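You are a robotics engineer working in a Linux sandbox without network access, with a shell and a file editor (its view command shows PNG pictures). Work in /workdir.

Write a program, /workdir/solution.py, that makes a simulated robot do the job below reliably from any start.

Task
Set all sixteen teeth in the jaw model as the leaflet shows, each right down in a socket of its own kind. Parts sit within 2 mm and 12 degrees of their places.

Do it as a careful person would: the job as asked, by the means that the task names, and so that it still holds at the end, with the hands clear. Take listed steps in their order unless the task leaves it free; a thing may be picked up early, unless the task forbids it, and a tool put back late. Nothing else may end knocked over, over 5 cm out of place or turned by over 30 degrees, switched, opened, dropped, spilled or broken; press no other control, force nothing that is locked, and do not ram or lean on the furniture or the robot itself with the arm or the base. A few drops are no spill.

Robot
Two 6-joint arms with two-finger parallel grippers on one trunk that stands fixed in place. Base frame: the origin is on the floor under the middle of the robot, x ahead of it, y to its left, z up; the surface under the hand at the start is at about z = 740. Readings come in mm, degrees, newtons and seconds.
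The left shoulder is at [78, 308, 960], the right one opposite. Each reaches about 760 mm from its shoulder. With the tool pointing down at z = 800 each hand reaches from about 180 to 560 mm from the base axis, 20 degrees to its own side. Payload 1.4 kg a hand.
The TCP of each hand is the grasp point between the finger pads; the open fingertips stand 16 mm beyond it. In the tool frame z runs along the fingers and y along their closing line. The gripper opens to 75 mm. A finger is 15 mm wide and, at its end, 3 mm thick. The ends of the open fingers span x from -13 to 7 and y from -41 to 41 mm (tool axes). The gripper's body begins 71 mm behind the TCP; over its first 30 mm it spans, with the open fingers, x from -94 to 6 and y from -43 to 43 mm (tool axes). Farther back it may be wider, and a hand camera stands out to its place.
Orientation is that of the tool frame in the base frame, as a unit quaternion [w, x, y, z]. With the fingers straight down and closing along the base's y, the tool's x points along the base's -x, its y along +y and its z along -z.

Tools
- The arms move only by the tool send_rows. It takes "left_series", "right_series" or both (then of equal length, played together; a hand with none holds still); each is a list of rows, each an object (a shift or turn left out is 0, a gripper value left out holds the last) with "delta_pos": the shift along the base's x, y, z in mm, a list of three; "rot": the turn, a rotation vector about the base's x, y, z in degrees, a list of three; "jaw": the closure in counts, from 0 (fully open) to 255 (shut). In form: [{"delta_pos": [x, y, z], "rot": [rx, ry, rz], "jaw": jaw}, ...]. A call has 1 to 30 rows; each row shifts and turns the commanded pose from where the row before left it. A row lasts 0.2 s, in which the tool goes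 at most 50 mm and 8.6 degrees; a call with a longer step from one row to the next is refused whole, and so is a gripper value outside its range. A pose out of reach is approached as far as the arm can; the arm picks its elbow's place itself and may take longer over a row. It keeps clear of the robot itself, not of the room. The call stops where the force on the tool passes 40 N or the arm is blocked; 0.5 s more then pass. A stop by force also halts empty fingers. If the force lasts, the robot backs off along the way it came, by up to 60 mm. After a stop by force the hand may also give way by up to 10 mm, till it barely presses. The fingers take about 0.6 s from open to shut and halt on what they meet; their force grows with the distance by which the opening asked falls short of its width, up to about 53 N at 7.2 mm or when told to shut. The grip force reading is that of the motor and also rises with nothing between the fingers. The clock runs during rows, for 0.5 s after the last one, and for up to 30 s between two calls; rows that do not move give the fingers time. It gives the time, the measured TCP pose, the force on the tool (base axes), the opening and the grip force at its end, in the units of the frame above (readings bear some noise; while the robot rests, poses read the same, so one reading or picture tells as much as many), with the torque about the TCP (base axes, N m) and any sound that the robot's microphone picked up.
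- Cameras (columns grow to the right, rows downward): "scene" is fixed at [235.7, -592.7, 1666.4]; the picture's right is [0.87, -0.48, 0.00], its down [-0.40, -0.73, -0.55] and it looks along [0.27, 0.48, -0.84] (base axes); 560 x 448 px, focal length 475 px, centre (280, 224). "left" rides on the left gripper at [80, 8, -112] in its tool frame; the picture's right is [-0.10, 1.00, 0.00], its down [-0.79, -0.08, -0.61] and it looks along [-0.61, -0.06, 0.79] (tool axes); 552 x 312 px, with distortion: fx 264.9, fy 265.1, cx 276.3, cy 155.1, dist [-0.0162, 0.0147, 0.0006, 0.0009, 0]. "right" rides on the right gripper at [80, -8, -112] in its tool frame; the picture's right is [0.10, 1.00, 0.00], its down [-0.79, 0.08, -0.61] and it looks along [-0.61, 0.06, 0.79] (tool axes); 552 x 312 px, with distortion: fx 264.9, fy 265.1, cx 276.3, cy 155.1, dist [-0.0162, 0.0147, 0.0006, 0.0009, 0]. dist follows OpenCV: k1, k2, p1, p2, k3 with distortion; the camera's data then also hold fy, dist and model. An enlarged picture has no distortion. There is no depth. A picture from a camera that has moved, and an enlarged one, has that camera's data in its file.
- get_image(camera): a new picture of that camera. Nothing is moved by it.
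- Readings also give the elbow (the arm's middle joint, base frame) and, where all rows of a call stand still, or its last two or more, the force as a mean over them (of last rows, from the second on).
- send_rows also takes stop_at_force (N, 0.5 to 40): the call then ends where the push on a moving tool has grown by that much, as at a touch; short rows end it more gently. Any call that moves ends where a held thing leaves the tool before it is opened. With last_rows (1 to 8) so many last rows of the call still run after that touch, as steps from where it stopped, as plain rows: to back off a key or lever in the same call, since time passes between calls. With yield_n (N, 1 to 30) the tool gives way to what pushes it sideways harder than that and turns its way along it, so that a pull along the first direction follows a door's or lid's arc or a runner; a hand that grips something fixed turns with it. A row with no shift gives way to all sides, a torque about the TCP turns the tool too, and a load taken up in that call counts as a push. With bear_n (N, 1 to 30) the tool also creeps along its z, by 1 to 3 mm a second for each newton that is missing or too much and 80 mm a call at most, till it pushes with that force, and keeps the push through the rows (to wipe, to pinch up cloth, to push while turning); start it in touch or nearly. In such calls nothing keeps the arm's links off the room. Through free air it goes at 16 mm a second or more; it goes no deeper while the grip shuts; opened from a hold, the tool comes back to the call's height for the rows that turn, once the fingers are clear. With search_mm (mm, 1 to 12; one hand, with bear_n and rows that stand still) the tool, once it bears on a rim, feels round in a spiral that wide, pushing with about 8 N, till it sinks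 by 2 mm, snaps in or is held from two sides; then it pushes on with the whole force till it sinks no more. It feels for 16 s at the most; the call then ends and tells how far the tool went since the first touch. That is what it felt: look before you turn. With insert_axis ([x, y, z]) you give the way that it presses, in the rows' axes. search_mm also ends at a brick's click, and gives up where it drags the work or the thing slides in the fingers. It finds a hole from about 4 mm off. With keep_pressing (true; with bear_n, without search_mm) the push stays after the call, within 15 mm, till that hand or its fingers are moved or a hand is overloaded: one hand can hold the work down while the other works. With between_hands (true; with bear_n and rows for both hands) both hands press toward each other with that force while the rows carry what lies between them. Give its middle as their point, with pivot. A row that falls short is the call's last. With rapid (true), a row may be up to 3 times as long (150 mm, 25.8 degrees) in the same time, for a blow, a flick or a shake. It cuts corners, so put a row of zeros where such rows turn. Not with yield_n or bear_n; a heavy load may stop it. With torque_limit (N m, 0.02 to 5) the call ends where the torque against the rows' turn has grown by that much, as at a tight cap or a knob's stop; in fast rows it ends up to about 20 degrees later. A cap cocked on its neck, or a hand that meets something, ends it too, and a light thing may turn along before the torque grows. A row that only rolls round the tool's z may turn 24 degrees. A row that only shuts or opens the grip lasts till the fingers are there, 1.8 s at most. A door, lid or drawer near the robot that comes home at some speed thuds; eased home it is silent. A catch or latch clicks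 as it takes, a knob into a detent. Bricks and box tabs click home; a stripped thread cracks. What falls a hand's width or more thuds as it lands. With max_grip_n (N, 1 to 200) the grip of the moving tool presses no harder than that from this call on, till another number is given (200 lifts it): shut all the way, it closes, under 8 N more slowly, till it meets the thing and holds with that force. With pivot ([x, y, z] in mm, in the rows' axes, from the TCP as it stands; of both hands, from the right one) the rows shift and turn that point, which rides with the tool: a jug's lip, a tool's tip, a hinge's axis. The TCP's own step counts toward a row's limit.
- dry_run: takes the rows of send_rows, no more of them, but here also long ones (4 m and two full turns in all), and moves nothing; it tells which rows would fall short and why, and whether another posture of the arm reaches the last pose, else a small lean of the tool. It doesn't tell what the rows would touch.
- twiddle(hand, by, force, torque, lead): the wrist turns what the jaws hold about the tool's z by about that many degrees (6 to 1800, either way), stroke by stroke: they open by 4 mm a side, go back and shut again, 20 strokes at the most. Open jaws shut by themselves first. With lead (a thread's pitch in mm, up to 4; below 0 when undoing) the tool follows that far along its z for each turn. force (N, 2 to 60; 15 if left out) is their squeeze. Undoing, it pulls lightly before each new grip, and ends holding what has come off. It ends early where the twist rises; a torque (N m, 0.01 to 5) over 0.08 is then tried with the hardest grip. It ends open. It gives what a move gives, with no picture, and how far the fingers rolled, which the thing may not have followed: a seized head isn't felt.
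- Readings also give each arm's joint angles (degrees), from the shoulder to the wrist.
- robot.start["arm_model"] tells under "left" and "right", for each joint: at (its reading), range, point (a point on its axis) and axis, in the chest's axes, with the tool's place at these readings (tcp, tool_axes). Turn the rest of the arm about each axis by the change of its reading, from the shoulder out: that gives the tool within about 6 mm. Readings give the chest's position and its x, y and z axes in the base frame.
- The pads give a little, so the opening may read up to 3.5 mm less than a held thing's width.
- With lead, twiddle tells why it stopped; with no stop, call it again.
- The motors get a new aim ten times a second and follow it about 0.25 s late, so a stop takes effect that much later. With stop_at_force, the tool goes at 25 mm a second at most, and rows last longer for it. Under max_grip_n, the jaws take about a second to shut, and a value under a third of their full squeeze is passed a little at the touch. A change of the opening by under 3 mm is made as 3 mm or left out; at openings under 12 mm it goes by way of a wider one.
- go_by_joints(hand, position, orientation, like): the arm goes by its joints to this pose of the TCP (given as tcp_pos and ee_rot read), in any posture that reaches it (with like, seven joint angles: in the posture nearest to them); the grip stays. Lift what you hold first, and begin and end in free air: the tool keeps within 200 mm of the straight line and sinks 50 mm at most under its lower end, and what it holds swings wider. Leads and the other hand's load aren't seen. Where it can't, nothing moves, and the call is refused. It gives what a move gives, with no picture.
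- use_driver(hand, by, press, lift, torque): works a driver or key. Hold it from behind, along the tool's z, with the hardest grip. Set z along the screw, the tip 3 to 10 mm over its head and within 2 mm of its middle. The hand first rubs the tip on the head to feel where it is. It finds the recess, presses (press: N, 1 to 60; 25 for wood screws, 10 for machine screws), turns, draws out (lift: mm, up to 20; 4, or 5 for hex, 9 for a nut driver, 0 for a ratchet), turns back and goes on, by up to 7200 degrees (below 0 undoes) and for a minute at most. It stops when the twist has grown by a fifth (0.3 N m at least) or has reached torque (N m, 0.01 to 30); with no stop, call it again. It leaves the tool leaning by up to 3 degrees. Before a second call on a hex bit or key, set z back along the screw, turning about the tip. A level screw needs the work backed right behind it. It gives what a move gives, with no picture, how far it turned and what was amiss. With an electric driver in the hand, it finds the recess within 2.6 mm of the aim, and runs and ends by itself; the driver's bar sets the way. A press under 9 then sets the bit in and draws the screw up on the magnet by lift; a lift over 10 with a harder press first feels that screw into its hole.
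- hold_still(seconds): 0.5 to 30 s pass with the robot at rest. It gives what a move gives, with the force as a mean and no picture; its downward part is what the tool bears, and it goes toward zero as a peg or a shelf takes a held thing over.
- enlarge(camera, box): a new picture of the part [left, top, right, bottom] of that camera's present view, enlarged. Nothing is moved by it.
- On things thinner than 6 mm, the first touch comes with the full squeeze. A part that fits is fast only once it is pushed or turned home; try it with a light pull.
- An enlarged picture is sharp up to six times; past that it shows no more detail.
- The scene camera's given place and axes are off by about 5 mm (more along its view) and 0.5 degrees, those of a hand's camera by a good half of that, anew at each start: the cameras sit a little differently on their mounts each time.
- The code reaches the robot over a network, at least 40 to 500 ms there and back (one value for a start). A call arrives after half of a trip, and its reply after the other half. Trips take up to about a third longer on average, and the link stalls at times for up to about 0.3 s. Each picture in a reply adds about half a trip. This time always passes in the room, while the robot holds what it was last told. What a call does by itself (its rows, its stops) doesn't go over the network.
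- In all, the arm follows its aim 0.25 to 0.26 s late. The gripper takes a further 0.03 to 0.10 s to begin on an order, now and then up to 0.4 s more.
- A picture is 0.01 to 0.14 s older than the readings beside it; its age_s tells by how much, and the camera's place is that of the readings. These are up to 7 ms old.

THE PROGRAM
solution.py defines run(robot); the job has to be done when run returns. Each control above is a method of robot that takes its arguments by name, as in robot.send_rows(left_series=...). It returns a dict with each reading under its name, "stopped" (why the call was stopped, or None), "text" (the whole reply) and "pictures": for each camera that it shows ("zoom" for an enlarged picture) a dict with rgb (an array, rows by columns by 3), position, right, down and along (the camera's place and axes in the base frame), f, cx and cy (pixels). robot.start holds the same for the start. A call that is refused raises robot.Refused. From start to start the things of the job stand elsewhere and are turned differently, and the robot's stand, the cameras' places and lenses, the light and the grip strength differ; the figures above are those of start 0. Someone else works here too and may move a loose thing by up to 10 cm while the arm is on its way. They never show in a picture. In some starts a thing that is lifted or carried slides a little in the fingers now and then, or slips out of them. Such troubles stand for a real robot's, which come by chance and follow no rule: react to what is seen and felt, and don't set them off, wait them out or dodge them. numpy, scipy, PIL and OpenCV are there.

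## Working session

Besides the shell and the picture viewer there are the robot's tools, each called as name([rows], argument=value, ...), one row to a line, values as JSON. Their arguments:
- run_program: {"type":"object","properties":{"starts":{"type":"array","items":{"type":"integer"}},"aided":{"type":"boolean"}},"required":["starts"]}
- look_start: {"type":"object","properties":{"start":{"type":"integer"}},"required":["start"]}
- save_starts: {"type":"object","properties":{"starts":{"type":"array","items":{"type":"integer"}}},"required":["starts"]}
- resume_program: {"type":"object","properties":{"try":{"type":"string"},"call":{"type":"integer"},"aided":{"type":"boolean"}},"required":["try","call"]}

Start 0 reads:
time: 0.0
left_tcp_pos: [286.8, 425.5, 969.7]
left_ee_rot: [0.0, 0.0, 1.0, 0.006]
left_wrist_force: [-0.2, -0.1, -0.2]
left_ft_torque: [0.01, 0.02, 0.04]
left_finger_gap: 75.0
left_grasp_force: 0.1
left_joint angles: [-24.6, 5.5, 0.0, 101.2, 73.0, 90.7, -24.5]
left_elbow: [101.1, 319.0, 1222.8]
right_tcp_pos: [276.8, -186.8, 1016.0]
right_ee_rot: [-0.001, 0.002, 1.0, 0.001]
right_wrist_force: [-0.2, 0.0, -0.7]
right_ft_torque: [0.01, -0.02, 0.0]
right_finger_gap: 75.0
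right_grasp_force: 0.1
right_joint angles: [23.3, 3.1, 0.0, 93.2, 83.8, 89.8, 23.5]
right_elbow: [91.1, -286.0, 1224.1]
chest position: [0.0, 0.1, 959.9]
chest axes: [[1.0, -0.0004, 0.0], [0.0004, 1.0, 0.0], [0.0, 0.0, 1.0]]
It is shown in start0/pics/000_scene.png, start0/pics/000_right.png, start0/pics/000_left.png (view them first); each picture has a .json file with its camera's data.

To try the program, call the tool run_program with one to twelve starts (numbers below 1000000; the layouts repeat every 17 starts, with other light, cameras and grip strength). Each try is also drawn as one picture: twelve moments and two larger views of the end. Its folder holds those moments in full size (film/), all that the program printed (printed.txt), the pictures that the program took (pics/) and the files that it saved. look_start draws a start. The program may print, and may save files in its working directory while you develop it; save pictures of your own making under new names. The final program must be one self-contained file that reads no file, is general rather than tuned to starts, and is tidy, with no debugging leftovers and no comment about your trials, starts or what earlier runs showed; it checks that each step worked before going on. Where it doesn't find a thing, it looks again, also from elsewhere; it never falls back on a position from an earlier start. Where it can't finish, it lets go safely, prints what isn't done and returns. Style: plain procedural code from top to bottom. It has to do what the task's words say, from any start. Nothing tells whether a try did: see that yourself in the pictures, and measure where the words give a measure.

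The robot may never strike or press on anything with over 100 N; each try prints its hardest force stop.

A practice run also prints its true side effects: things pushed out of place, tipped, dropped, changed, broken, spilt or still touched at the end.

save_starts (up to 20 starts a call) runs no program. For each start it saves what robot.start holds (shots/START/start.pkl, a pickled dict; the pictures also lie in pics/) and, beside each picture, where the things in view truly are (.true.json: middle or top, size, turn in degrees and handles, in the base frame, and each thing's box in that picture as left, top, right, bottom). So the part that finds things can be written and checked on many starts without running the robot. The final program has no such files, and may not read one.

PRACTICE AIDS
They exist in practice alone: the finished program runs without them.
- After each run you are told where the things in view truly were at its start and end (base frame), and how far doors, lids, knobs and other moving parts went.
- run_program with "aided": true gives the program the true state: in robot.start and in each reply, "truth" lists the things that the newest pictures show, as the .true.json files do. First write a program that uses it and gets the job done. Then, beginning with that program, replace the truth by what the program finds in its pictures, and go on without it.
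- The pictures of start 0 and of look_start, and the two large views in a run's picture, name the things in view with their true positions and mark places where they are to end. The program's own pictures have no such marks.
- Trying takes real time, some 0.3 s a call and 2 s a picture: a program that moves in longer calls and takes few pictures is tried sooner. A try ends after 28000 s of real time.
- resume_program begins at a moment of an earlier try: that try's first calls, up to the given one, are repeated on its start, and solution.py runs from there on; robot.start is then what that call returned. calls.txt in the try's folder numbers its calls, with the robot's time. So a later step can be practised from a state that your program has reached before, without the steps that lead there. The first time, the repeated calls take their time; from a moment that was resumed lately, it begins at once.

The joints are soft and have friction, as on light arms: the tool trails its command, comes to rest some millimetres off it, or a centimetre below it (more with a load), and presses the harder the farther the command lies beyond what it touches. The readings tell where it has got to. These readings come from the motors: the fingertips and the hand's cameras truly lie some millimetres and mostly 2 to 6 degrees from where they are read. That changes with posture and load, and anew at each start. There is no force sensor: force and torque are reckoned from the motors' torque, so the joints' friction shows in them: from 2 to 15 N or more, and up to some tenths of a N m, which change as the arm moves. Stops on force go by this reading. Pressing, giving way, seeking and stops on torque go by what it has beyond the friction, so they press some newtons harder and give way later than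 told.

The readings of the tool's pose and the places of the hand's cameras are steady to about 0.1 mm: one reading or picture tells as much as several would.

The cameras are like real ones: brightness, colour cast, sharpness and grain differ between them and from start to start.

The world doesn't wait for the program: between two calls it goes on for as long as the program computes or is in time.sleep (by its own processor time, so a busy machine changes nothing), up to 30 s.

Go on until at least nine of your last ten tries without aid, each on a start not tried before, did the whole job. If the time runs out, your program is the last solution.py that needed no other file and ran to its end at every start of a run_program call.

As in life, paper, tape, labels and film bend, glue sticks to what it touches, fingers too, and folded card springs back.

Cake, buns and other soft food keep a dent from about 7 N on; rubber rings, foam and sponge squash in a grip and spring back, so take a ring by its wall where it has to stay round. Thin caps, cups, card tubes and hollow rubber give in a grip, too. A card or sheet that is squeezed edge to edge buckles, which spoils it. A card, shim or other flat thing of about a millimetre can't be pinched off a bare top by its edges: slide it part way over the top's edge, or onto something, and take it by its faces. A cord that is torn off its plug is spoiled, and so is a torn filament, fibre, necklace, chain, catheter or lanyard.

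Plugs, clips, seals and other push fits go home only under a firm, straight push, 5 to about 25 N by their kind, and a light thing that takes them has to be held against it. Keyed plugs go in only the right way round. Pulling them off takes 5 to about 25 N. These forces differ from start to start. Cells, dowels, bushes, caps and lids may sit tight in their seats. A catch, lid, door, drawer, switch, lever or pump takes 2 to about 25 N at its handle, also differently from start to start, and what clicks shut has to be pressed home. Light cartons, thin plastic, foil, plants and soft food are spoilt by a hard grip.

```bash
cd /workdir; ls -laR . | head -50; cat start0/pics/*.json; nproc; free -g; python3 -c "import numpy, scipy, cv2, PIL; print(numpy.__version__, scipy.__version__, cv2.__version__, PIL.__version__)"
```

```text
.:
total 16
drwxr-xr-x  4 agent agent 4096 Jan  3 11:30 .
drwxr-xr-x 22 root  root  4096 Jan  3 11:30 ..
drwxr-xr-x  2 agent agent 4096 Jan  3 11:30 pics
drwxr-xr-x  3 agent agent 4096 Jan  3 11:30 start0

./pics:
total 8
drwxr-xr-x 2 agent agent 4096 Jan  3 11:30 .
drwxr-xr-x 4 agent agent 4096 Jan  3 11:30 ..

./start0:
total 12
drwxr-xr-x 3 agent agent 4096 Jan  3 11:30 .
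drwxr-xr-x 4 agent agent 4096 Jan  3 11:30 ..
drwxr-xr-x 2 agent agent 4096 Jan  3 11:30 pics

./start0/pics:
total 916
drwxr-xr-x 2 agent agent   4096 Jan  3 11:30 .
drwxr-xr-x 3 agent agent   4096 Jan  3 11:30 ..
-rw-r--r-- 1 agent agent    274 Jan  1  1970 000_left.json
-rw-r--r-- 1 agent agent 239365 Jan  1  1970 000_left.png
-rw-r--r-- 1 agent agent    273 Jan  1  1970 000_right.json
-rw-r--r-- 1 agent agent 249492 Jan  1  1970 000_right.png
-rw-r--r-- 1 agent agent    196 Jan  1  1970 000_scene.json
-rw-r--r-- 1 agent agent 425715 Jan  1  1970 000_scene.png
{"position": [207.0, 430.5, 1081.5], "right": [0.0973, 0.9952, 0.0112], "down": [0.7866, -0.0838, 0.6118], "along": [0.6098, -0.0508, -0.791], "f": 264.9, "cx": 276.3, "cy": 155.1, "fy": 265.1, "dist": [-0.0162, 0.0147, 0.0006, 0.0009, 0], "model": "radial", "age_s": 0.039}{"position": [196.6, -194.1, 1128.6], "right": [-0.0936, 0.9956, 0.0009], "down": [0.7876, 0.0734, 0.6118], "along": [0.6091, 0.058, -0.791], "f": 264.9, "cx": 276.3, "cy": 155.1, "fy": 265.1, "dist": [-0.0162, 0.0147, 0.0006, 0.0009, 0], "model": "radial", "age_s": 0.036}{"position": [235.7, -592.7, 1666.4], "right": [0.8748, -0.4844, 0.0], "down": [-0.4048, -0.731, -0.5493], "along": [0.2661, 0.4806, -0.8356], "f": 475.0, "cx": 280.0, "cy": 224.0, "age_s": 0.098}2
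               total        used        free      shared  buff/cache   available
Mem:               3           0           3           0           0           3
Swap:              0           0           0
2.3.5 1.16.1 4.12.0 12.3.0
```

View /workdir/start0/pics/000_scene.png

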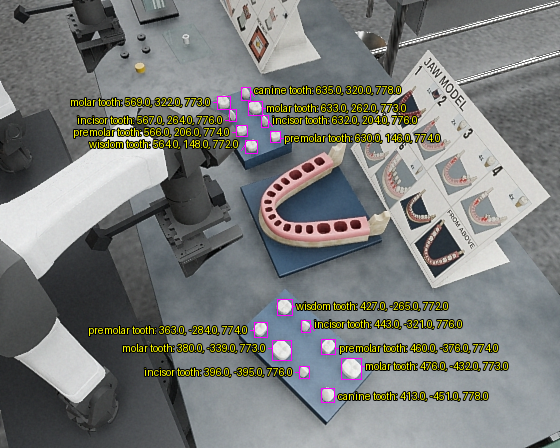

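View /workdir/start0/pics/000_right.png

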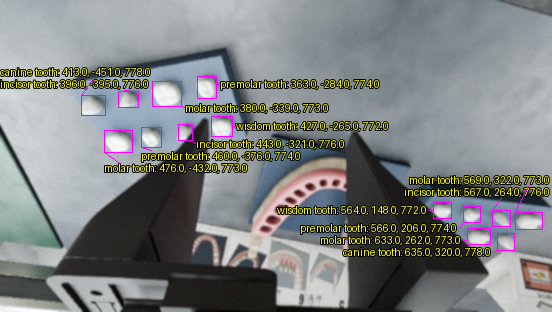

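View /workdir/start0/pics/000_left.png

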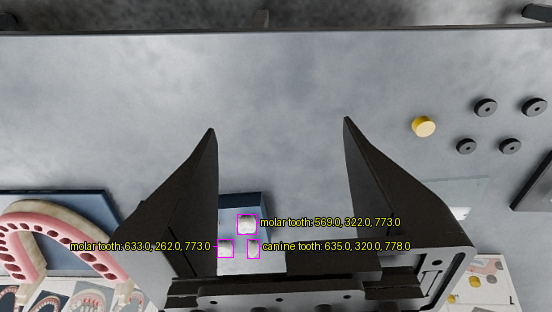

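save_starts(starts=[0,1,2,3,4,5,6,7,8,9,10,11,12,13,14,15,16])

```text
shots/0: start.pkl, pics/000_scene.true.json, pics/000_right.true.json, pics/000_left.true.json
shots/1: start.pkl, pics/000_scene.true.json, pics/000_right.true.json, pics/000_left.true.json
shots/2: start.pkl, pics/000_scene.true.json, pics/000_right.true.json, pics/000_left.true.json
shots/3: start.pkl, pics/000_scene.true.json, pics/000_right.true.json, pics/000_left.true.json
shots/4: start.pkl, pics/000_scene.true.json, pics/000_right.true.json, pics/000_left.true.json
shots/5: start.pkl, pics/000_scene.true.json, pics/000_right.true.json, pics/000_left.true.json
shots/6: start.pkl, pics/000_scene.true.json, pics/000_right.true.json, pics/000_left.true.json
shots/7: start.pkl, pics/000_scene.true.json, pics/000_right.true.json, pics/000_left.true.json
shots/8: start.pkl, pics/000_scene.true.json, pics/000_right.true.json, pics/000_left.true.json
shots/9: start.pkl, pics/000_scene.true.json, pics/000_right.true.json, pics/000_left.true.json
shots/10: start.pkl, pics/000_scene.true.json, pics/000_right.true.json, pics/000_left.true.json
shots/11: start.pkl, pics/000_scene.true.json, pics/000_right.true.json, pics/000_left.true.json
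shots/12: start.pkl, pics/000_scene.true.json, pics/000_right.true.json, pics/000_left.true.json
shots/13: start.pkl, pics/000_scene.true.json, pics/000_right.true.json, pics/000_left.true.json
shots/14: start.pkl, pics/000_scene.true.json, pics/000_right.true.json, pics/000_left.true.json
shots/15: start.pkl, pics/000_scene.true.json, pics/000_right.true.json, pics/000_left.true.json
shots/16: start.pkl, pics/000_scene.true.json, pics/000_right.true.json, pics/000_left.true.json
```

look_start(start=1)

```text
time: 0.0
left_tcp_pos: [272.8, 445.3, 971.6]
left_ee_rot: [0.001, -0.001, 1.0, 0.006]
left_wrist_force: [-0.6, -0.5, 0.0]
left_ft_torque: [-0.02, 0.02, 0.0]
left_finger_gap: 75.2
left_grasp_force: 0.0
left_joint angles: [-29.2, 4.6, 0.0, 101.7, 73.3, 90.6, -29.1]
left_elbow: [96.0, 320.1, 1223.0]
right_tcp_pos: [246.9, -475.1, 1015.9]
right_ee_rot: [0.0, 0.001, 1.0, -0.007]
right_wrist_force: [-0.5, 0.1, 0.0]
right_ft_torque: [0.01, -0.01, -0.02]
right_finger_gap: 75.2
right_grasp_force: 0.2
right_joint angles: [-36.9, 3.8, 0.0, 92.5, 83.2, 90.6, -36.8]
right_elbow: [90.0, -323.0, 1223.0]
chest position: [-0.0, 0.1, 959.9]
chest axes: [[1.0, 0.0001, 0.0], [-0.0001, 1.0, 0.0], [0.0, 0.0, 1.0]]
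pictures: runs/002_start1/pics/000_scene.png, runs/002_start1/pics/000_right.png, runs/002_start1/pics/000_left.png
```

View /workdir/runs/002_start1/pics/000_scene.png

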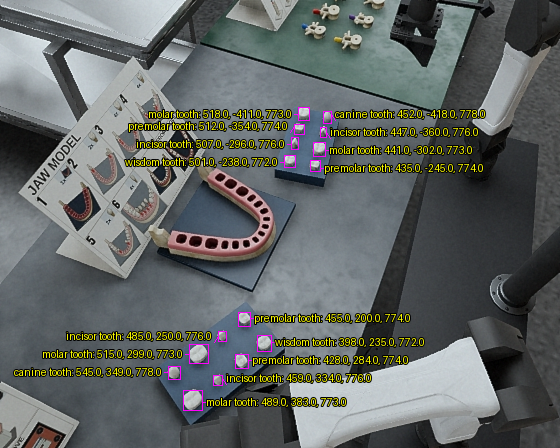

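```bash
cd /workdir; ls -R shots/0 runs; cat shots/0/pics/000_scene.true.json; echo; python3 -c "
import pickle
d=pickle.load(open('shots/0/start.pkl','rb'))
for k,v in d.items():
    if k=='pictures':
        for c,p in v.items(): print(c,{a:(b if a!='rgb' else b.shape) for a,b in p.items()})
    else: print(k,':',v)
"
```

```text
runs:
002_start1

runs/002_start1:
pics

runs/002_start1/pics:
000_left.json
000_left.png
000_right.json
000_right.png
000_scene.json
000_scene.png

shots/0:
pics
start.pkl

shots/0/pics:
000_left.json
000_left.png
000_left.true.json
000_right.json
000_right.png
000_right.true.json
000_scene.json
000_scene.png
000_scene.true.json
{"time_s": 0.0, "things": [{"name": "incisor tooth", "centre": [396.0, -395.0, 776.0], "size": [16.0, 18.0, 56.0], "yaw": -74.0, "tilt": 0, "foot_top_z": [748.0, 804.0], "box": [299, 366, 309, 378]}, {"name": "incisor tooth", "centre": [567.0, 264.0, 776.0], "size": [16.0, 18.0, 56.0], "yaw": -91.0, "tilt": 0, "foot_top_z": [748.0, 804.0], "box": [229, 109, 236, 121]}, {"name": "incisor tooth", "centre": [632.0, 204.0, 776.0], "size": [16.0, 18.0, 56.0], "yaw": -91.0, "tilt": 0, "foot_top_z": [748.0, 804.0], "box": [261, 115, 268, 127]}, {"name": "incisor tooth", "centre": [443.0, -321.0, 776.0], "size": [16.0, 18.0, 56.0], "yaw": -74.0, "tilt": 0, "foot_top_z": [748.0, 804.0], "box": [301, 320, 310, 332]}, {"name": "canine tooth", "centre": [635.0, 320.0, 778.0], "size": [21.0, 22.0, 61.0], "yaw": -91.0, "tilt": 0, "foot_top_z": [748.0, 809.0], "box": [241, 87, 250, 100]}, {"name": "canine tooth", "centre": [413.0, -451.0, 778.0], "size": [21.0, 22.0, 61.0], "yaw": -74.0, "tilt": 0, "foot_top_z": [748.0, 809.0], "box": [321, 388, 334, 402]}, {"name": "premolar tooth", "centre": [566.0, 206.0, 774.0], "size": [21.0,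 25.0, 53.0], "yaw": -91.0, "tilt": 0, "foot_top_z": [748.0, 801.0], "box": [236, 125, 247, 136]}, {"name": "premolar tooth", "centre": [363.0, -284.0, 774.0], "size": [21.0, 25.0, 53.0], "yaw": -74.0, "tilt": 0, "foot_top_z": [748.0, 801.0], "box": [254, 322, 267, 337]}, {"name": "premolar tooth", "centre": [460.0, -376.0, 774.0], "size": [21.0, 25.0, 53.0], "yaw": -74.0, "tilt": 0, "foot_top_z": [748.0, 801.0], "box": [321, 339, 335, 354]}, {"name": "premolar tooth", "centre": [630.0, 146.0, 774.0], "size": [21.0, 25.0, 53.0], "yaw": -91.0, "tilt": 0, "foot_top_z": [748.0, 801.0], "box": [270, 131, 280, 142]}, {"name": "molar tooth", "centre": [569.0, 322.0, 773.0], "size": [34.0, 31.0, 50.0], "yaw": -91.0, "tilt": 0, "foot_top_z": [748.0, 798.0], "box": [217, 96, 230, 109]}, {"name": "molar tooth", "centre": [476.0, -432.0, 773.0], "size": [34.0, 31.0, 50.0], "yaw": -74.0, "tilt": 0, "foot_top_z": [748.0, 798.0], "box": [341, 358, 361, 379]}, {"name": "molar tooth", "centre": [380.0, -339.0, 773.0], "size": [34.0, 31.0, 50.0], "yaw": -74.0, "tilt": 0, "foot_top_z": [748.0, 798.0], "box": [272, 340, 291, 360]}, {"name": "molar tooth", "centre": [633.0, 262.0, 773.0], "size": [34.0, 31.0, 50.0], "yaw": -91.0, "tilt": 0, "foot_top_z": [748.0, 798.0], "box": [248, 101, 262, 115]}, {"name": "wisdom tooth", "centre": [427.0, -265.0, 772.0], "size": [27.0, 27.0, 48.0], "yaw": -74.0, "tilt": 0, "foot_top_z": [748.0, 796.0], "box": [277, 299, 292, 315]}, {"name": "wisdom tooth", "centre": [564.0, 148.0, 772.0], "size": [27.0, 27.0, 48.0], "yaw": -91.0, "tilt": 0, "foot_top_z": [748.0, 796.0], "box": [245, 140, 257, 153]}]}
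stopped : None
text : time: 0.0
left_tcp_pos: [286.8, 425.5, 969.7]
left_ee_rot: [0.0, 0.0, 1.0, 0.006]
left_wrist_force: [-0.2, -0.1, -0.2]
left_ft_torque: [0.01, 0.02, 0.04]
left_finger_gap: 75.0
left_grasp_force: 0.1
left_joint angles: [-24.6, 5.5, 0.0, 101.2, 73.0, 90.7, -24.5]
left_elbow: [101.1, 319.0, 1222.8]
right_tcp_pos: [276.8, -186.8, 1016.0]
right_ee_rot: [-0.001, 0.002, 1.0, 0.001]
right_wrist_force: [-0.2, 0.0, -0.7]
right_ft_torque: [0.01, -0.02, 0.0]
right_finger_gap: 75.0
right_grasp_force: 0.1
right_joint angles: [23.3, 3.1, 0.0, 93.2, 83.8, 89.8, 23.5]
right_elbow: [91.1, -286.0, 1224.1]
chest position: [0.0, 0.1, 959.9]
chest axes: [[1.0, -0.0004, 0.0], [0.0004, 1.0, 0.0], [0.0, 0.0, 1.0]]
time : 0.0
left_tcp_pos : [286.8, 425.5, 969.7]
left_ee_rot : [0.0, 0.0, 1.0, 0.006]
left_wrist_force : [-0.2, -0.1, -0.2]
left_ft_torque : [0.01, 0.02, 0.04]
left_finger_gap : 75.0
left_grasp_force : 0.1
left_joint angles : [-24.6, 5.5, 0.0, 101.2, 73.0, 90.7, -24.5]
left_elbow : [101.1, 319.0, 1222.8]
right_tcp_pos : [276.8, -186.8, 1016.0]
right_ee_rot : [-0.001, 0.002, 1.0, 0.001]
right_wrist_force : [-0.2, 0.0, -0.7]
right_ft_torque : [0.01, -0.02, 0.0]
right_finger_gap : 75.0
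right_grasp_force : 0.1
right_joint angles : [23.3, 3.1, 0.0, 93.2, 83.8, 89.8, 23.5]
right_elbow : [91.1, -286.0, 1224.1]
chest position : [0.0, 0.1, 959.9]
chest axes : [[1.0, -0.0004, 0.0], [0.0004, 1.0, 0.0], [0.0, 0.0, 1.0]]
scene {'position': array([ 235.7, -592.7, 1666.4]), 'right': array([ 0.8748, -0.4844,  0.    ]), 'down': array([-0.4048, -0.731 , -0.5493]), 'along': array([ 0.2661,  0.4806, -0.8356]), 'f': 475.0, 'cx': 280.0, 'cy': 224.0, 'age_s': 0.098, 'rgb': (448, 560, 3)}
right {'position': array([ 196.6, -194.1, 1128.6]), 'right': array([-9.360e-02,  9.956e-01,  9.000e-04]), 'down': array([0.7876, 0.0734, 0.6118]), 'along': array([ 0.6091,  0.058 , -0.791 ]), 'f': 264.9, 'cx': 276.3, 'cy': 155.1, 'fy': 265.1, 'dist': array([-0.0162,  0.0147,  0.0006,  0.0009,  0.    ]), 'model': 'radial', 'age_s': 0.036, 'rgb': (312, 552, 3)}
left {'position': array([ 207. ,  430.5, 1081.5]), 'right': array([0.0973, 0.9952, 0.0112]), 'down': array([ 0.7866, -0.0838,  0.6118]), 'along': array([ 0.6098, -0.0508, -0.791 ]), 'f': 264.9, 'cx': 276.3, 'cy': 155.1, 'fy': 265.1, 'dist': array([-0.0162,  0.0147,  0.0006,  0.0009,  0.    ]), 'model': 'radial', 'age_s': 0.039, 'rgb': (312, 552, 3)}
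arm_model : {'left': {'at': [-24.56, 5.48, 0.0, 101.2, 73.03, 90.65, -24.54], 'range': [[-148.0, 173.0], [-88.0, 118.0], [0.0, 0.0], [2.0, 175.0], [-88.0, 88.0], [2.0, 178.0], [-118.0, 118.0]], 'point': [[60.0, 300.0, -40.9], [78.2, 308.3, 0.0], [78.2, 308.3, 0.0], [101.1, 318.8, 262.8], [330.2, 423.4, 250.0], [366.5, 440.0, 176.2], [330.6, 424.1, 140.7]], 'axis': [[0.0, 0.0, -1.0], [-0.4156, 0.9096, 0.0], [0.0, 0.0, 0.0], [-0.4156, 0.9096, 0.0], [-0.4156, 0.9096, 0.0], [0.9095, 0.4156, 0.0052], [0.0, -0.0126, 0.9999]], 'slides': [False, False, False, False, False, False, False], 'tcp': [286.6, 425.7, 9.7], 'tool_axes': [[-1.0, -0.0003, 0.0], [-0.0003, 0.9999, 0.0126], [0.0, 0.0126, -0.9999]]}, 'right': {'at': [23.32, 3.12, 0.0, 93.16, 83.75, 89.83, 23.53], 'range': [[-148.0, 173.0], [-88.0, 118.0], [0.0, 0.0], [2.0, 175.0], [-88.0, 88.0], [2.0, 178.0], [-118.0, 118.0]], 'point': [[60.0, -300.0, -40.9], [78.4, -292.1, 0.0], [78.4, -292.1, 0.0], [91.5, -286.4, 263.6], [321.2, -187.4, 296.5], [357.5, -171.8, 222.5], [321.1, -187.3, 187.2]], 'axis': [[0.0, 0.0, 1.0], [-0.3959, 0.9183, 0.0], [0.0, 0.0, 0.0], [-0.3959, 0.9183, 0.0], [-0.3959, 0.9183, 0.0], [-0.9183, -0.3959, 0.0005], [-0.0016, 0.0025, -1.0]], 'slides': [False, False, False, False, False, False, False], 'tcp': [276.9, -186.8, 56.2], 'tool_axes': [[-1.0, 0.0036, 0.0016], [0.0036, 1.0, 0.0025], [-0.0016, 0.0025, -1.0]]}}
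```

```bash
cd /workdir; cat > solution.py <<'EOF'
import numpy as np, pickle
from PIL import Image
def run(robot):
    print(robot.start.keys())
    print(robot.start.get('truth'))
    boxes=[[345,40,560,290],[390,50,490,140],[430,90,530,190],[460,130,560,230],[350,100,450,200],[400,190,500,290],[380,160,480,260],[235,135,400,280],[235,285,380,425],[205,80,300,170]]
    for i,b in enumerate(boxes):
        r=robot.enlarge(camera='scene',box=b)
        p=r['pictures']['zoom']
        print(r['text'], {k:(v if k!='rgb' else v.shape) for k,v in p.items()})
        if i==0: print(r.keys(), r.get('truth'))
EOF
python3 - <<'EOF'
from PIL import Image
ims=[Image.open(f'/workdir/shots/{i}/pics/000_scene.png') for i in range(17)]
for k in range(2):
    W=Image.new('RGB',(560*3,448*3))
    for j,im in enumerate(ims[k*9:k*9+9]):
        W.paste(im,((j%3)*560,(j//3)*448))
    W.save(f'/workdir/pics/scenes{k}.png')
EOF
```

```text
(no output)
```

run_program(starts=[0], aided=true)

```text
start 0: the program ran to its end; ended at 5 s after 10 calls; force stops 0; side effects: none; picture: runs/003_start0/film.png
truly, at the start (base frame, mm): incisor tooth middle [396.0, -395.0, 776.0], turned -74.0 degrees; incisor tooth middle [567.0, 264.0, 776.0], turned -91.0 degrees; incisor tooth middle [632.0, 204.0, 776.0], turned -91.0 degrees; incisor tooth middle [443.0, -321.0, 776.0], turned -74.0 degrees; canine tooth middle [635.0, 320.0, 778.0], turned -91.0 degrees; canine tooth middle [413.0, -451.0, 778.0], turned -74.0 degrees; premolar tooth middle [566.0, 206.0, 774.0], turned -91.0 degrees; premolar tooth middle [363.0, -284.0, 774.0], turned -74.0 degrees; premolar tooth middle [460.0, -376.0, 774.0], turned -74.0 degrees; premolar tooth middle [630.0, 146.0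, 774.0], turned -91.0 degrees; molar tooth middle [569.0, 322.0, 773.0], turned -91.0 degrees; molar tooth middle [476.0, -432.0, 773.0], turned -74.0 degrees; molar tooth middle [380.0, -339.0, 773.0], turned -74.0 degrees; molar tooth middle [633.0, 262.0, 773.0], turned -91.0 degrees; wisdom tooth middle [427.0, -265.0, 772.0], turned -74.0 degrees; wisdom tooth middle [564.0, 148.0, 772.0], turned -91.0 degrees
truly, at the end (base frame, mm): incisor tooth middle [396.0, -395.0, 776.0], turned -74.0 degrees; incisor tooth middle [567.0, 264.0, 776.0], turned -91.0 degrees; incisor tooth middle [632.0, 204.0, 776.0], turned -91.0 degrees; incisor tooth middle [443.0, -321.0, 776.0], turned -74.0 degrees; canine tooth middle [635.0, 320.0, 778.0], turned -91.0 degrees; canine tooth middle [413.0, -451.0, 778.0], turned -74.0 degrees; premolar tooth middle [566.0, 206.0, 774.0], turned -91.0 degrees; premolar tooth middle [363.0, -284.0, 774.0], turned -74.0 degrees; premolar tooth middle [460.0, -376.0, 774.0], turned -74.0 degrees; premolar tooth middle [630.0, 146.0, 774.0], turned -91.0 degrees; molar tooth middle [569.0, 322.0, 773.0], turned -91.0 degrees; molar tooth middle [476.0, -432.0, 773.0], turned -74.0 degrees; molar tooth middle [380.0, -339.0, 773.0], turned -74.0 degrees; molar tooth middle [633.0, 262.0, 773.0], turned -91.0 degrees; wisdom tooth middle [427.0, -265.0, 772.0], turned -74.0 degrees; wisdom tooth middle [564.0, 148.0, 772.0], turned -91.0 degrees
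4.5, 'cx': -516.4, 'cy': 866.1, 'age_s': 0.081, 'rgb': (448, 560, 3)}
4.48 times; it has an f, cx and cy of its own {'position': array([ 235.7, -592.7, 1666.4]), 'right': array([ 0.8748, -0.4844,  0.    ]), 'down': array([-0.4048, -0.731 , -0.5493]), 'along': array([ 0.2661,  0.4806, -0.8356]), 'f': 2128.1, 'cx': -616.0, 'cy': 600.3, 'age_s': 0.069, 'rgb': (448, 560, 3)}
4.48 times; it has an f, cx and cy of its own {'position': array([ 235.7, -592.7, 1666.4]), 'right': array([ 0.8748, -0.4844,  0.    ]), 'down': array([-0.4048, -0.731 , -0.5493]), 'along': array([ 0.2661,  0.4806, -0.8356]), 'f': 2128.1, 'cx': -694.4, 'cy': 421.1, 'age_s': 0.067, 'rgb': (448, 560, 3)}
4.48 times; it has an f, cx and cy of its own {'position': array([ 235.7, -592.7, 1666.4]), 'right': array([ 0.8748, -0.4844,  0.    ]), 'down': array([-0.4048, -0.731 , -0.5493]), 'along': array([ 0.2661,  0.4806, -0.8356]), 'f': 2128.1, 'cx': -257.6, 'cy': 555.5, 'age_s': 0.066, 'rgb': (448, 560, 3)}
4.48 times; it has an f, cx and cy of its own {'position': array([ 235.7, -592.7, 1666.4]), 'right': array([ 0.8748, -0.4844,  0.    ]), 'down': array([-0.4048, -0.731 , -0.5493]), 'along': array([ 0.2661,  0.4806, -0.8356]), 'f': 2128.1, 'cx': -481.6, 'cy': 152.3, 'age_s': 0.074, 'rgb': (448, 560, 3)}
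4.48 times; it has an f, cx and cy of its own {'position': array([ 235.7, -592.7, 1666.4]), 'right': array([ 0.8748, -0.4844,  0.    ]), 'down': array([-0.4048, -0.731 , -0.5493]), 'along': array([ 0.2661,  0.4806, -0.8356]), 'f': 2128.1, 'cx': -392.0, 'cy': 286.7, 'age_s': 0.092, 'rgb': (448, 560, 3)}
3.09 times; it has an f, cx and cy of its own {'position': array([ 235.7, -592.7, 1666.4]), 'right': array([ 0.8748, -0.4844,  0.    ]), 'down': array([-0.4048, -0.731 , -0.5493]), 'along': array([ 0.2661,  0.4806, -0.8356]), 'f': 1467.6, 'cx': 164.1, 'cy': 275.0, 'age_s': 0.091, 'rgb': (448, 560, 3)}
3.20 times; it has an f, cx and cy of its own {'position': array([ 235.7, -592.7, 1666.4]), 'right': array([ 0.8748, -0.4844,  0.    ]), 'down': array([-0.4048, -0.731 , -0.5493]), 'along': array([ 0.2661,  0.4806, -0.8356]), 'f': 1520.1, 'cx': 192.0, 'cy': -195.2, 'age_s': 0.109, 'rgb': (448, 560, 3)}
4.98 times; it has an f, cx and cy of its own {'position': array([ 235.7, -592.7, 1666.4]), 'right': array([ 0.8748, -0.4844,  0.    ]), 'down': array([-0.4048, -0.731 , -0.5493]), 'along': array([ 0.2661,  0.4806, -0.8356]), 'f': 2364.5, 'cx': 416.9, 'cy': 716.8, 'age_s': 0.111, 'rgb': (448, 560, 3)}
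```

View /workdir/pics/scenes0.png

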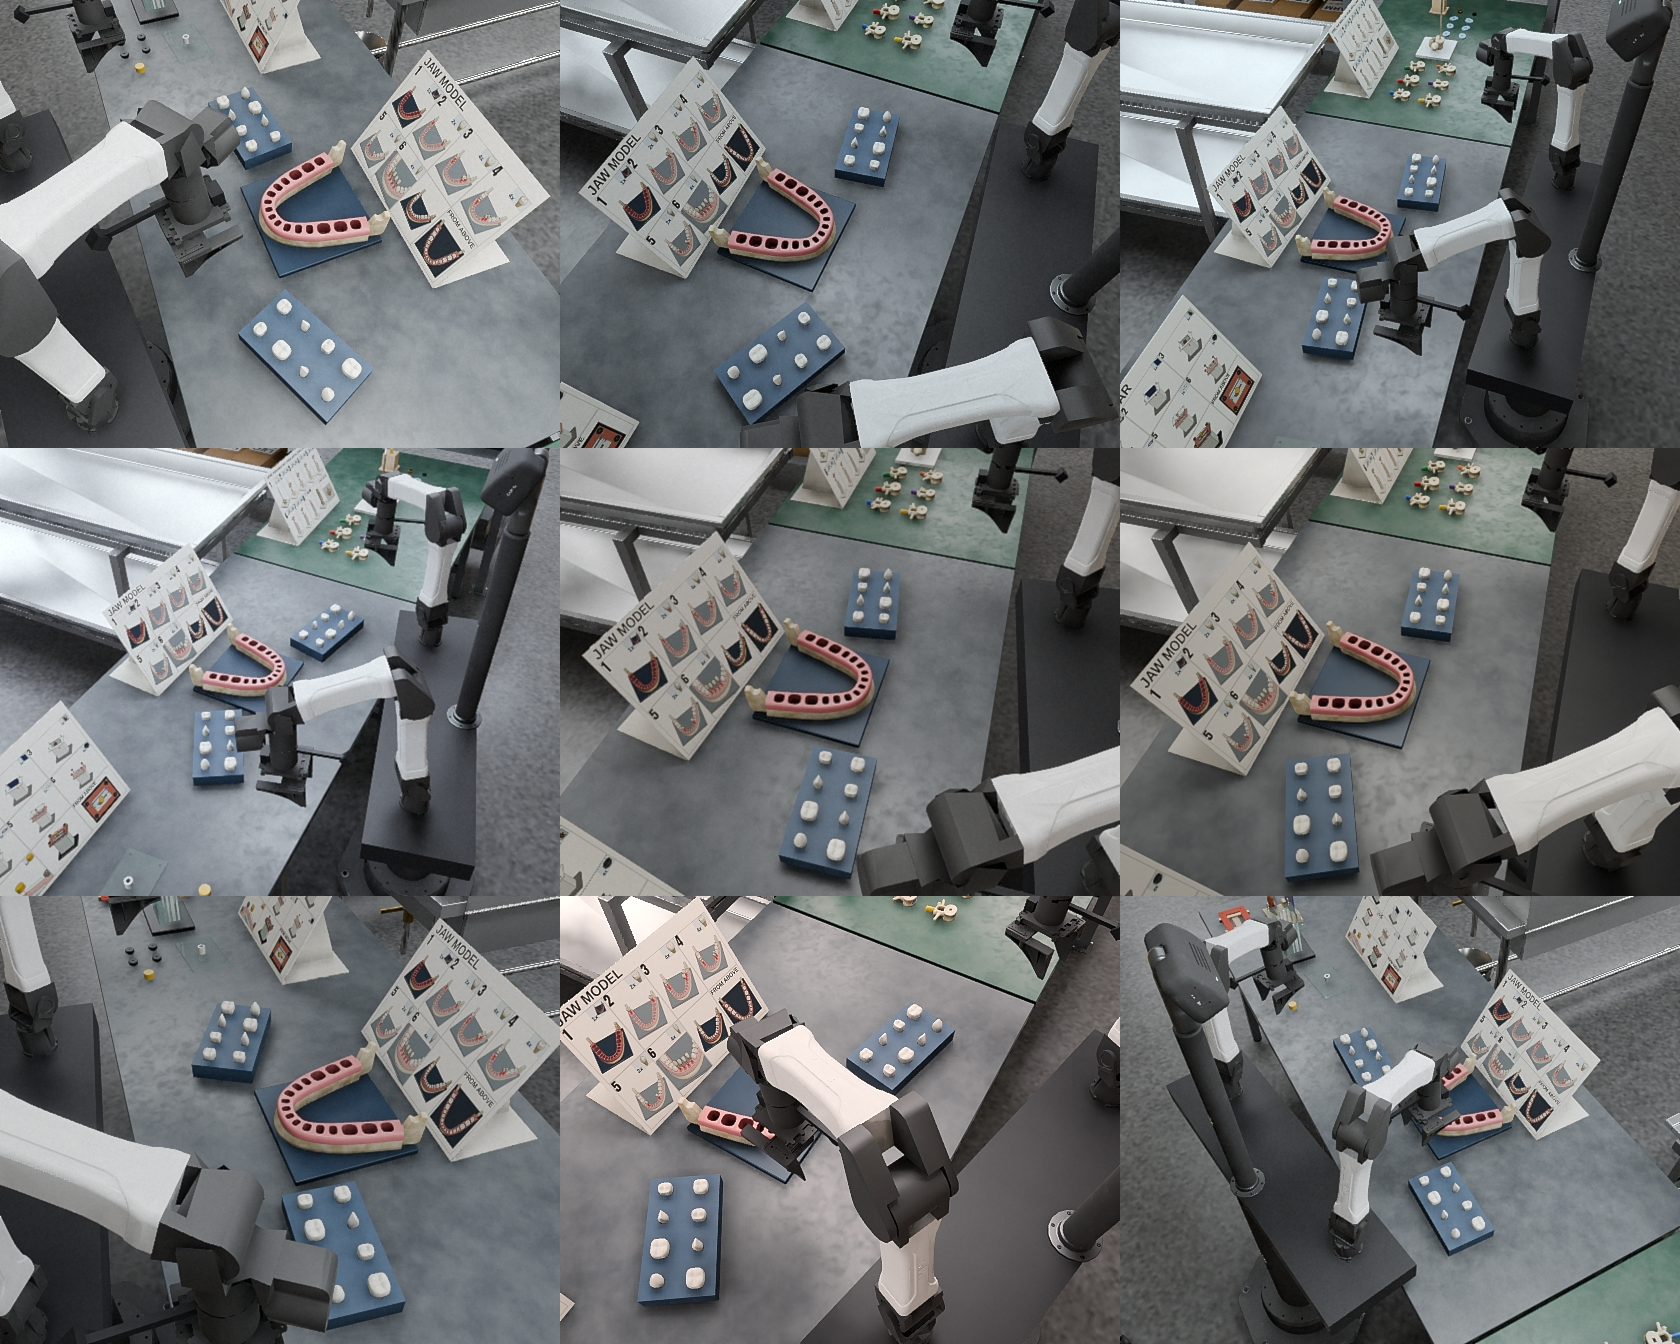

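View /workdir/pics/scenes1.png

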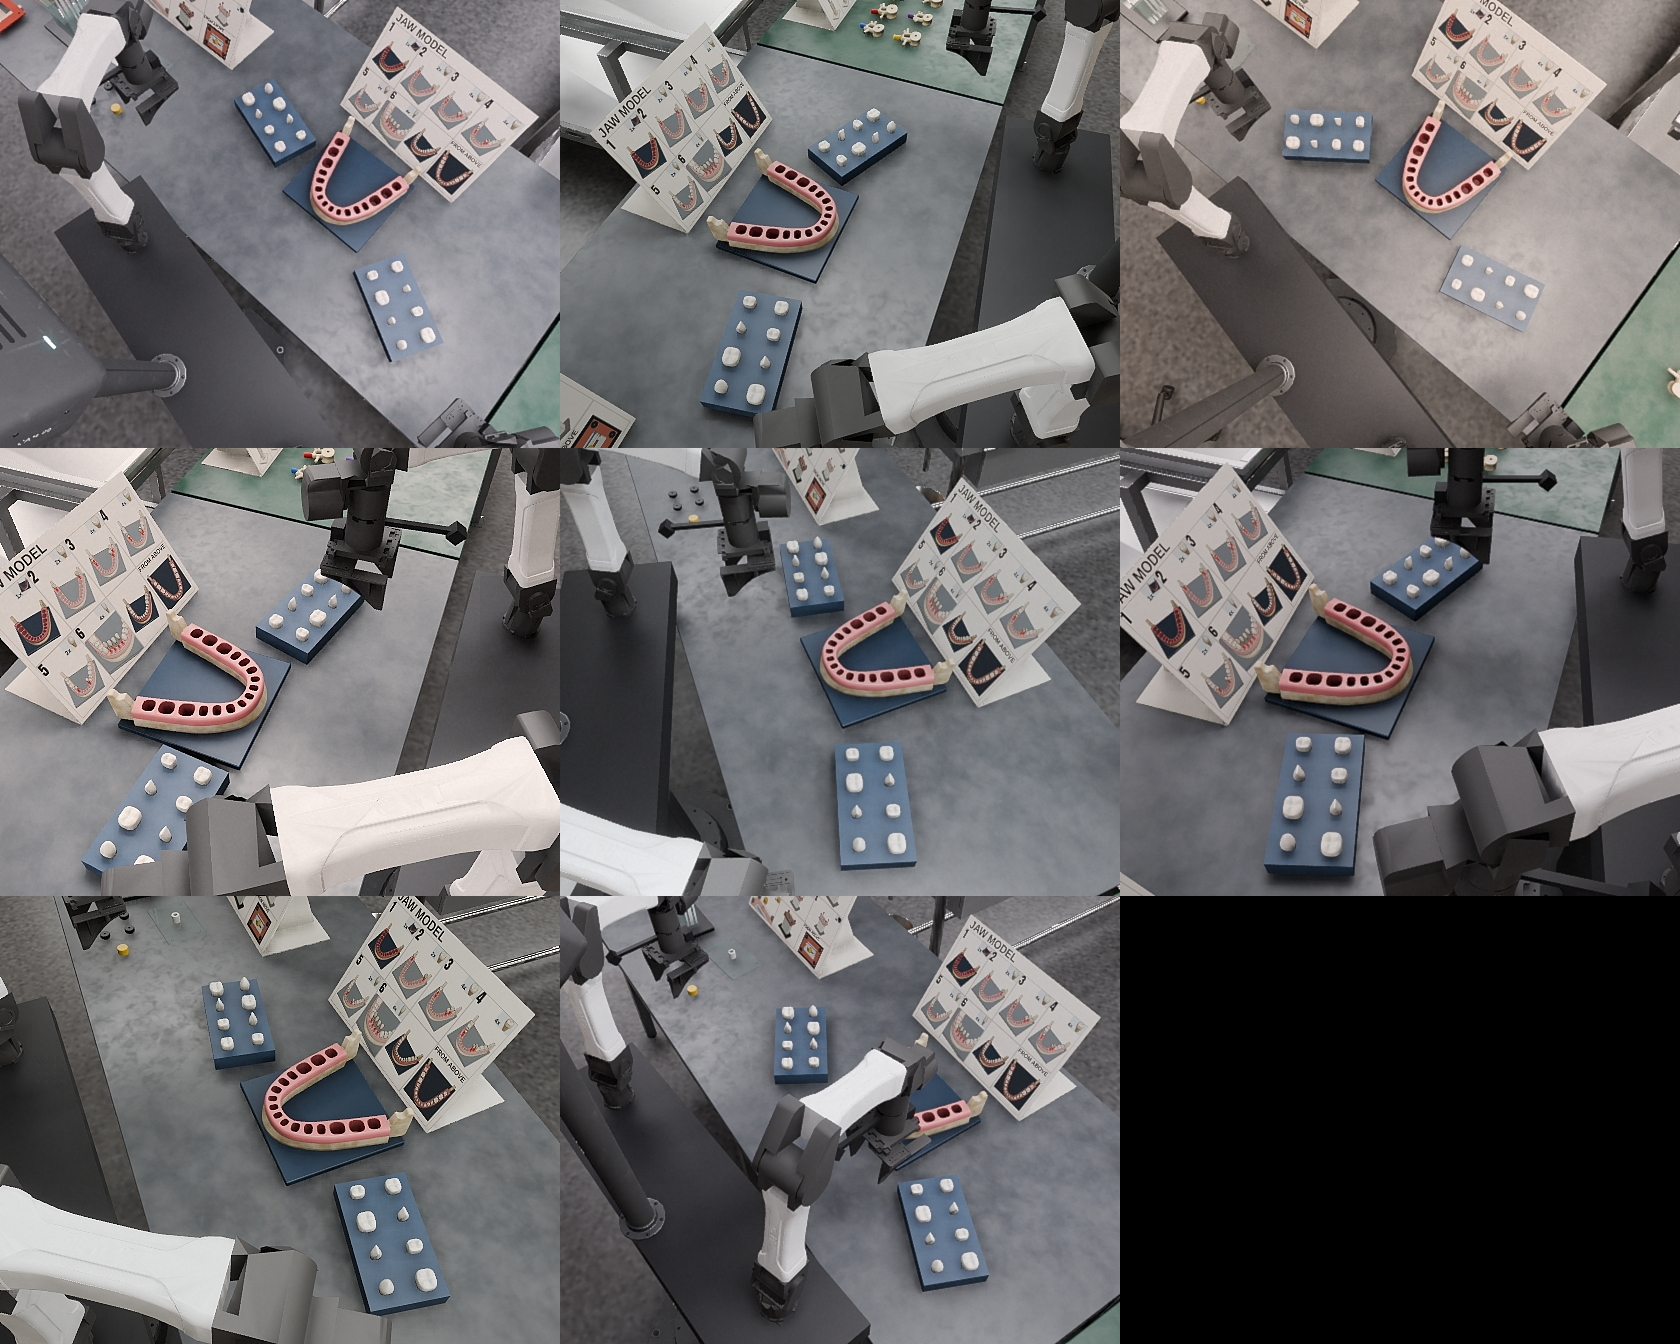

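```bash
cd /workdir; ls runs/003_start0 runs/003_start0/pics; head -c 3000 runs/003_start0/printed.txt; cat runs/003_start0/calls.txt
```

```text
runs/003_start0:
calls.txt
film
film.png
pics
printed.txt
solution.py

runs/003_start0/pics:
000_left.json
000_left.png
000_right.json
000_right.png
000_scene.json
000_scene.png
001_zoom.json
001_zoom.png
002_zoom.json
002_zoom.png
003_zoom.json
003_zoom.png
004_zoom.json
004_zoom.png
005_zoom.json
005_zoom.png
006_zoom.json
006_zoom.png
007_zoom.json
007_zoom.png
008_zoom.json
008_zoom.png
009_zoom.json
009_zoom.png
010_zoom.json
010_zoom.png
dict_keys(['stopped', 'text', 'time', 'left_tcp_pos', 'left_ee_rot', 'left_wrist_force', 'left_ft_torque', 'left_finger_gap', 'left_grasp_force', 'left_joint angles', 'left_elbow', 'right_tcp_pos', 'right_ee_rot', 'right_wrist_force', 'right_ft_torque', 'right_finger_gap', 'right_grasp_force', 'right_joint angles', 'right_elbow', 'chest position', 'chest axes', 'truth', 'pictures', 'arm_model'])
[{'name': 'incisor tooth', 'centre': [396.0, -395.0, 776.0], 'size': [16.0, 18.0, 56.0], 'yaw': -74.0, 'tilt': 0, 'foot_top_z': [748.0, 804.0]}, {'name': 'incisor tooth', 'centre': [567.0, 264.0, 776.0], 'size': [16.0, 18.0, 56.0], 'yaw': -91.0, 'tilt': 0, 'foot_top_z': [748.0, 804.0]}, {'name': 'incisor tooth', 'centre': [632.0, 204.0, 776.0], 'size': [16.0, 18.0, 56.0], 'yaw': -91.0, 'tilt': 0, 'foot_top_z': [748.0, 804.0]}, {'name': 'incisor tooth', 'centre': [443.0, -321.0, 776.0], 'size': [16.0, 18.0, 56.0], 'yaw': -74.0, 'tilt': 0, 'foot_top_z': [748.0, 804.0]}, {'name': 'canine tooth', 'centre': [635.0, 320.0, 778.0], 'size': [21.0, 22.0, 61.0], 'yaw': -91.0, 'tilt': 0, 'foot_top_z': [748.0, 809.0]}, {'name': 'canine tooth', 'centre': [413.0, -451.0, 778.0], 'size': [21.0, 22.0, 61.0], 'yaw':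 -74.0, 'tilt': 0, 'foot_top_z': [748.0, 809.0]}, {'name': 'premolar tooth', 'centre': [566.0, 206.0, 774.0], 'size': [21.0, 25.0, 53.0], 'yaw': -91.0, 'tilt': 0, 'foot_top_z': [748.0, 801.0]}, {'name': 'premolar tooth', 'centre': [363.0, -284.0, 774.0], 'size': [21.0, 25.0, 53.0], 'yaw': -74.0, 'tilt': 0, 'foot_top_z': [748.0, 801.0]}, {'name': 'premolar tooth', 'centre': [460.0, -376.0, 774.0], 'size': [21.0, 25.0, 53.0], 'yaw': -74.0, 'tilt': 0, 'foot_top_z': [748.0, 801.0]}, {'name': 'premolar tooth', 'centre': [630.0, 146.0, 774.0], 'size': [21.0, 25.0, 53.0], 'yaw': -91.0, 'tilt': 0, 'foot_top_z': [748.0, 801.0]}, {'name': 'molar tooth', 'centre': [569.0, 322.0, 773.0], 'size': [34.0, 31.0, 50.0], 'yaw': -91.0, 'tilt': 0, 'foot_top_z': [748.0, 798.0]}, {'name': 'molar tooth', 'centre': [476.0, -432.0, 773.0], 'size': [34.0, 31.0, 50.0], 'yaw': -74.0, 'tilt': 0, 'foot_top_z': [748.0, 798.0]}, {'name': 'molar tooth', 'centre': [380.0, -339.0, 773.0], 'size': [34.0, 31.0, 50.0], 'yaw': -74.0, 'tilt': 0, 'foot_top_z': [748.0, 798.0]}, {'name': 'molar tooth', 'centre': [633.0, 262.0, 773.0], 'size': [34.0, 31.0, 50.0], 'yaw': -91.0, 'tilt': 0, 'foot_top_z': [748.0, 798.0]}, {'name': 'wisdom tooth', 'centre': [427.0, -265.0, 772.0], 'size': [27.0, 27.0, 48.0], 'yaw': -74.0, 'tilt': 0, 'foot_top_z': [748.0, 796.0]}, {'name': 'wisdom tooth', 'centre': [564.0, 148.0, 772.0], 'size': [27.0, 27.0, 48.0], 'yaw': -91.0, 'tilt': 0, 'foot_top_z': [748.0, 796.0]}]
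1.79 times; it has an f, cx and cy of its own {'position': array([ 235.7, -592.7, 1666.4]), 'right': array([ 0.8748, -0.4844,  0.    ]), 'down': array([-0.4048, -0.731 , -0.5493]), 'along': array([ 0.2661,  0.4806, -0.8356]), 'f': 851.2, 'cx': 58.2, 'cy': 329.7, 'age_s': 0.066, 'rgb': (448, 560, 3)}
dict_keys([1 0.3 s enlarge
2 0.8 s enlarge
3 1.3 s enlarge
4 1.8 s enlarge
5 2.4 s enlarge
6 2.9 s enlarge
7 3.5 s enlarge
8 4.0 s enlarge
9 4.5 s enlarge
10 5.1 s enlarge
```

```bash
cd /workdir; cat > mont.py <<'EOF'
import sys
from PIL import Image
def mont(files,out,cols=3,scale=1):
    ims=[Image.open(f).convert('RGB') for f in files]
    w=max(i.width for i in ims);h=max(i.height for i in ims)
    rows=(len(ims)+cols-1)//cols
    W=Image.new('RGB',(w*cols,h*rows))
    for j,im in enumerate(ims): W.paste(im,((j%cols)*w,(j//cols)*h))
    if scale!=1: W=W.resize((int(W.width*scale),int(W.height*scale)),Image.LANCZOS)
    W.save(out)
if __name__=='__main__':
    mont(sys.argv[4:],sys.argv[1],int(sys.argv[2]),float(sys.argv[3]))
EOF
python3 mont.py pics/m.png 3 1 runs/003_start0/pics/00[1-9]_zoom.png
```

```text
(no output)
```

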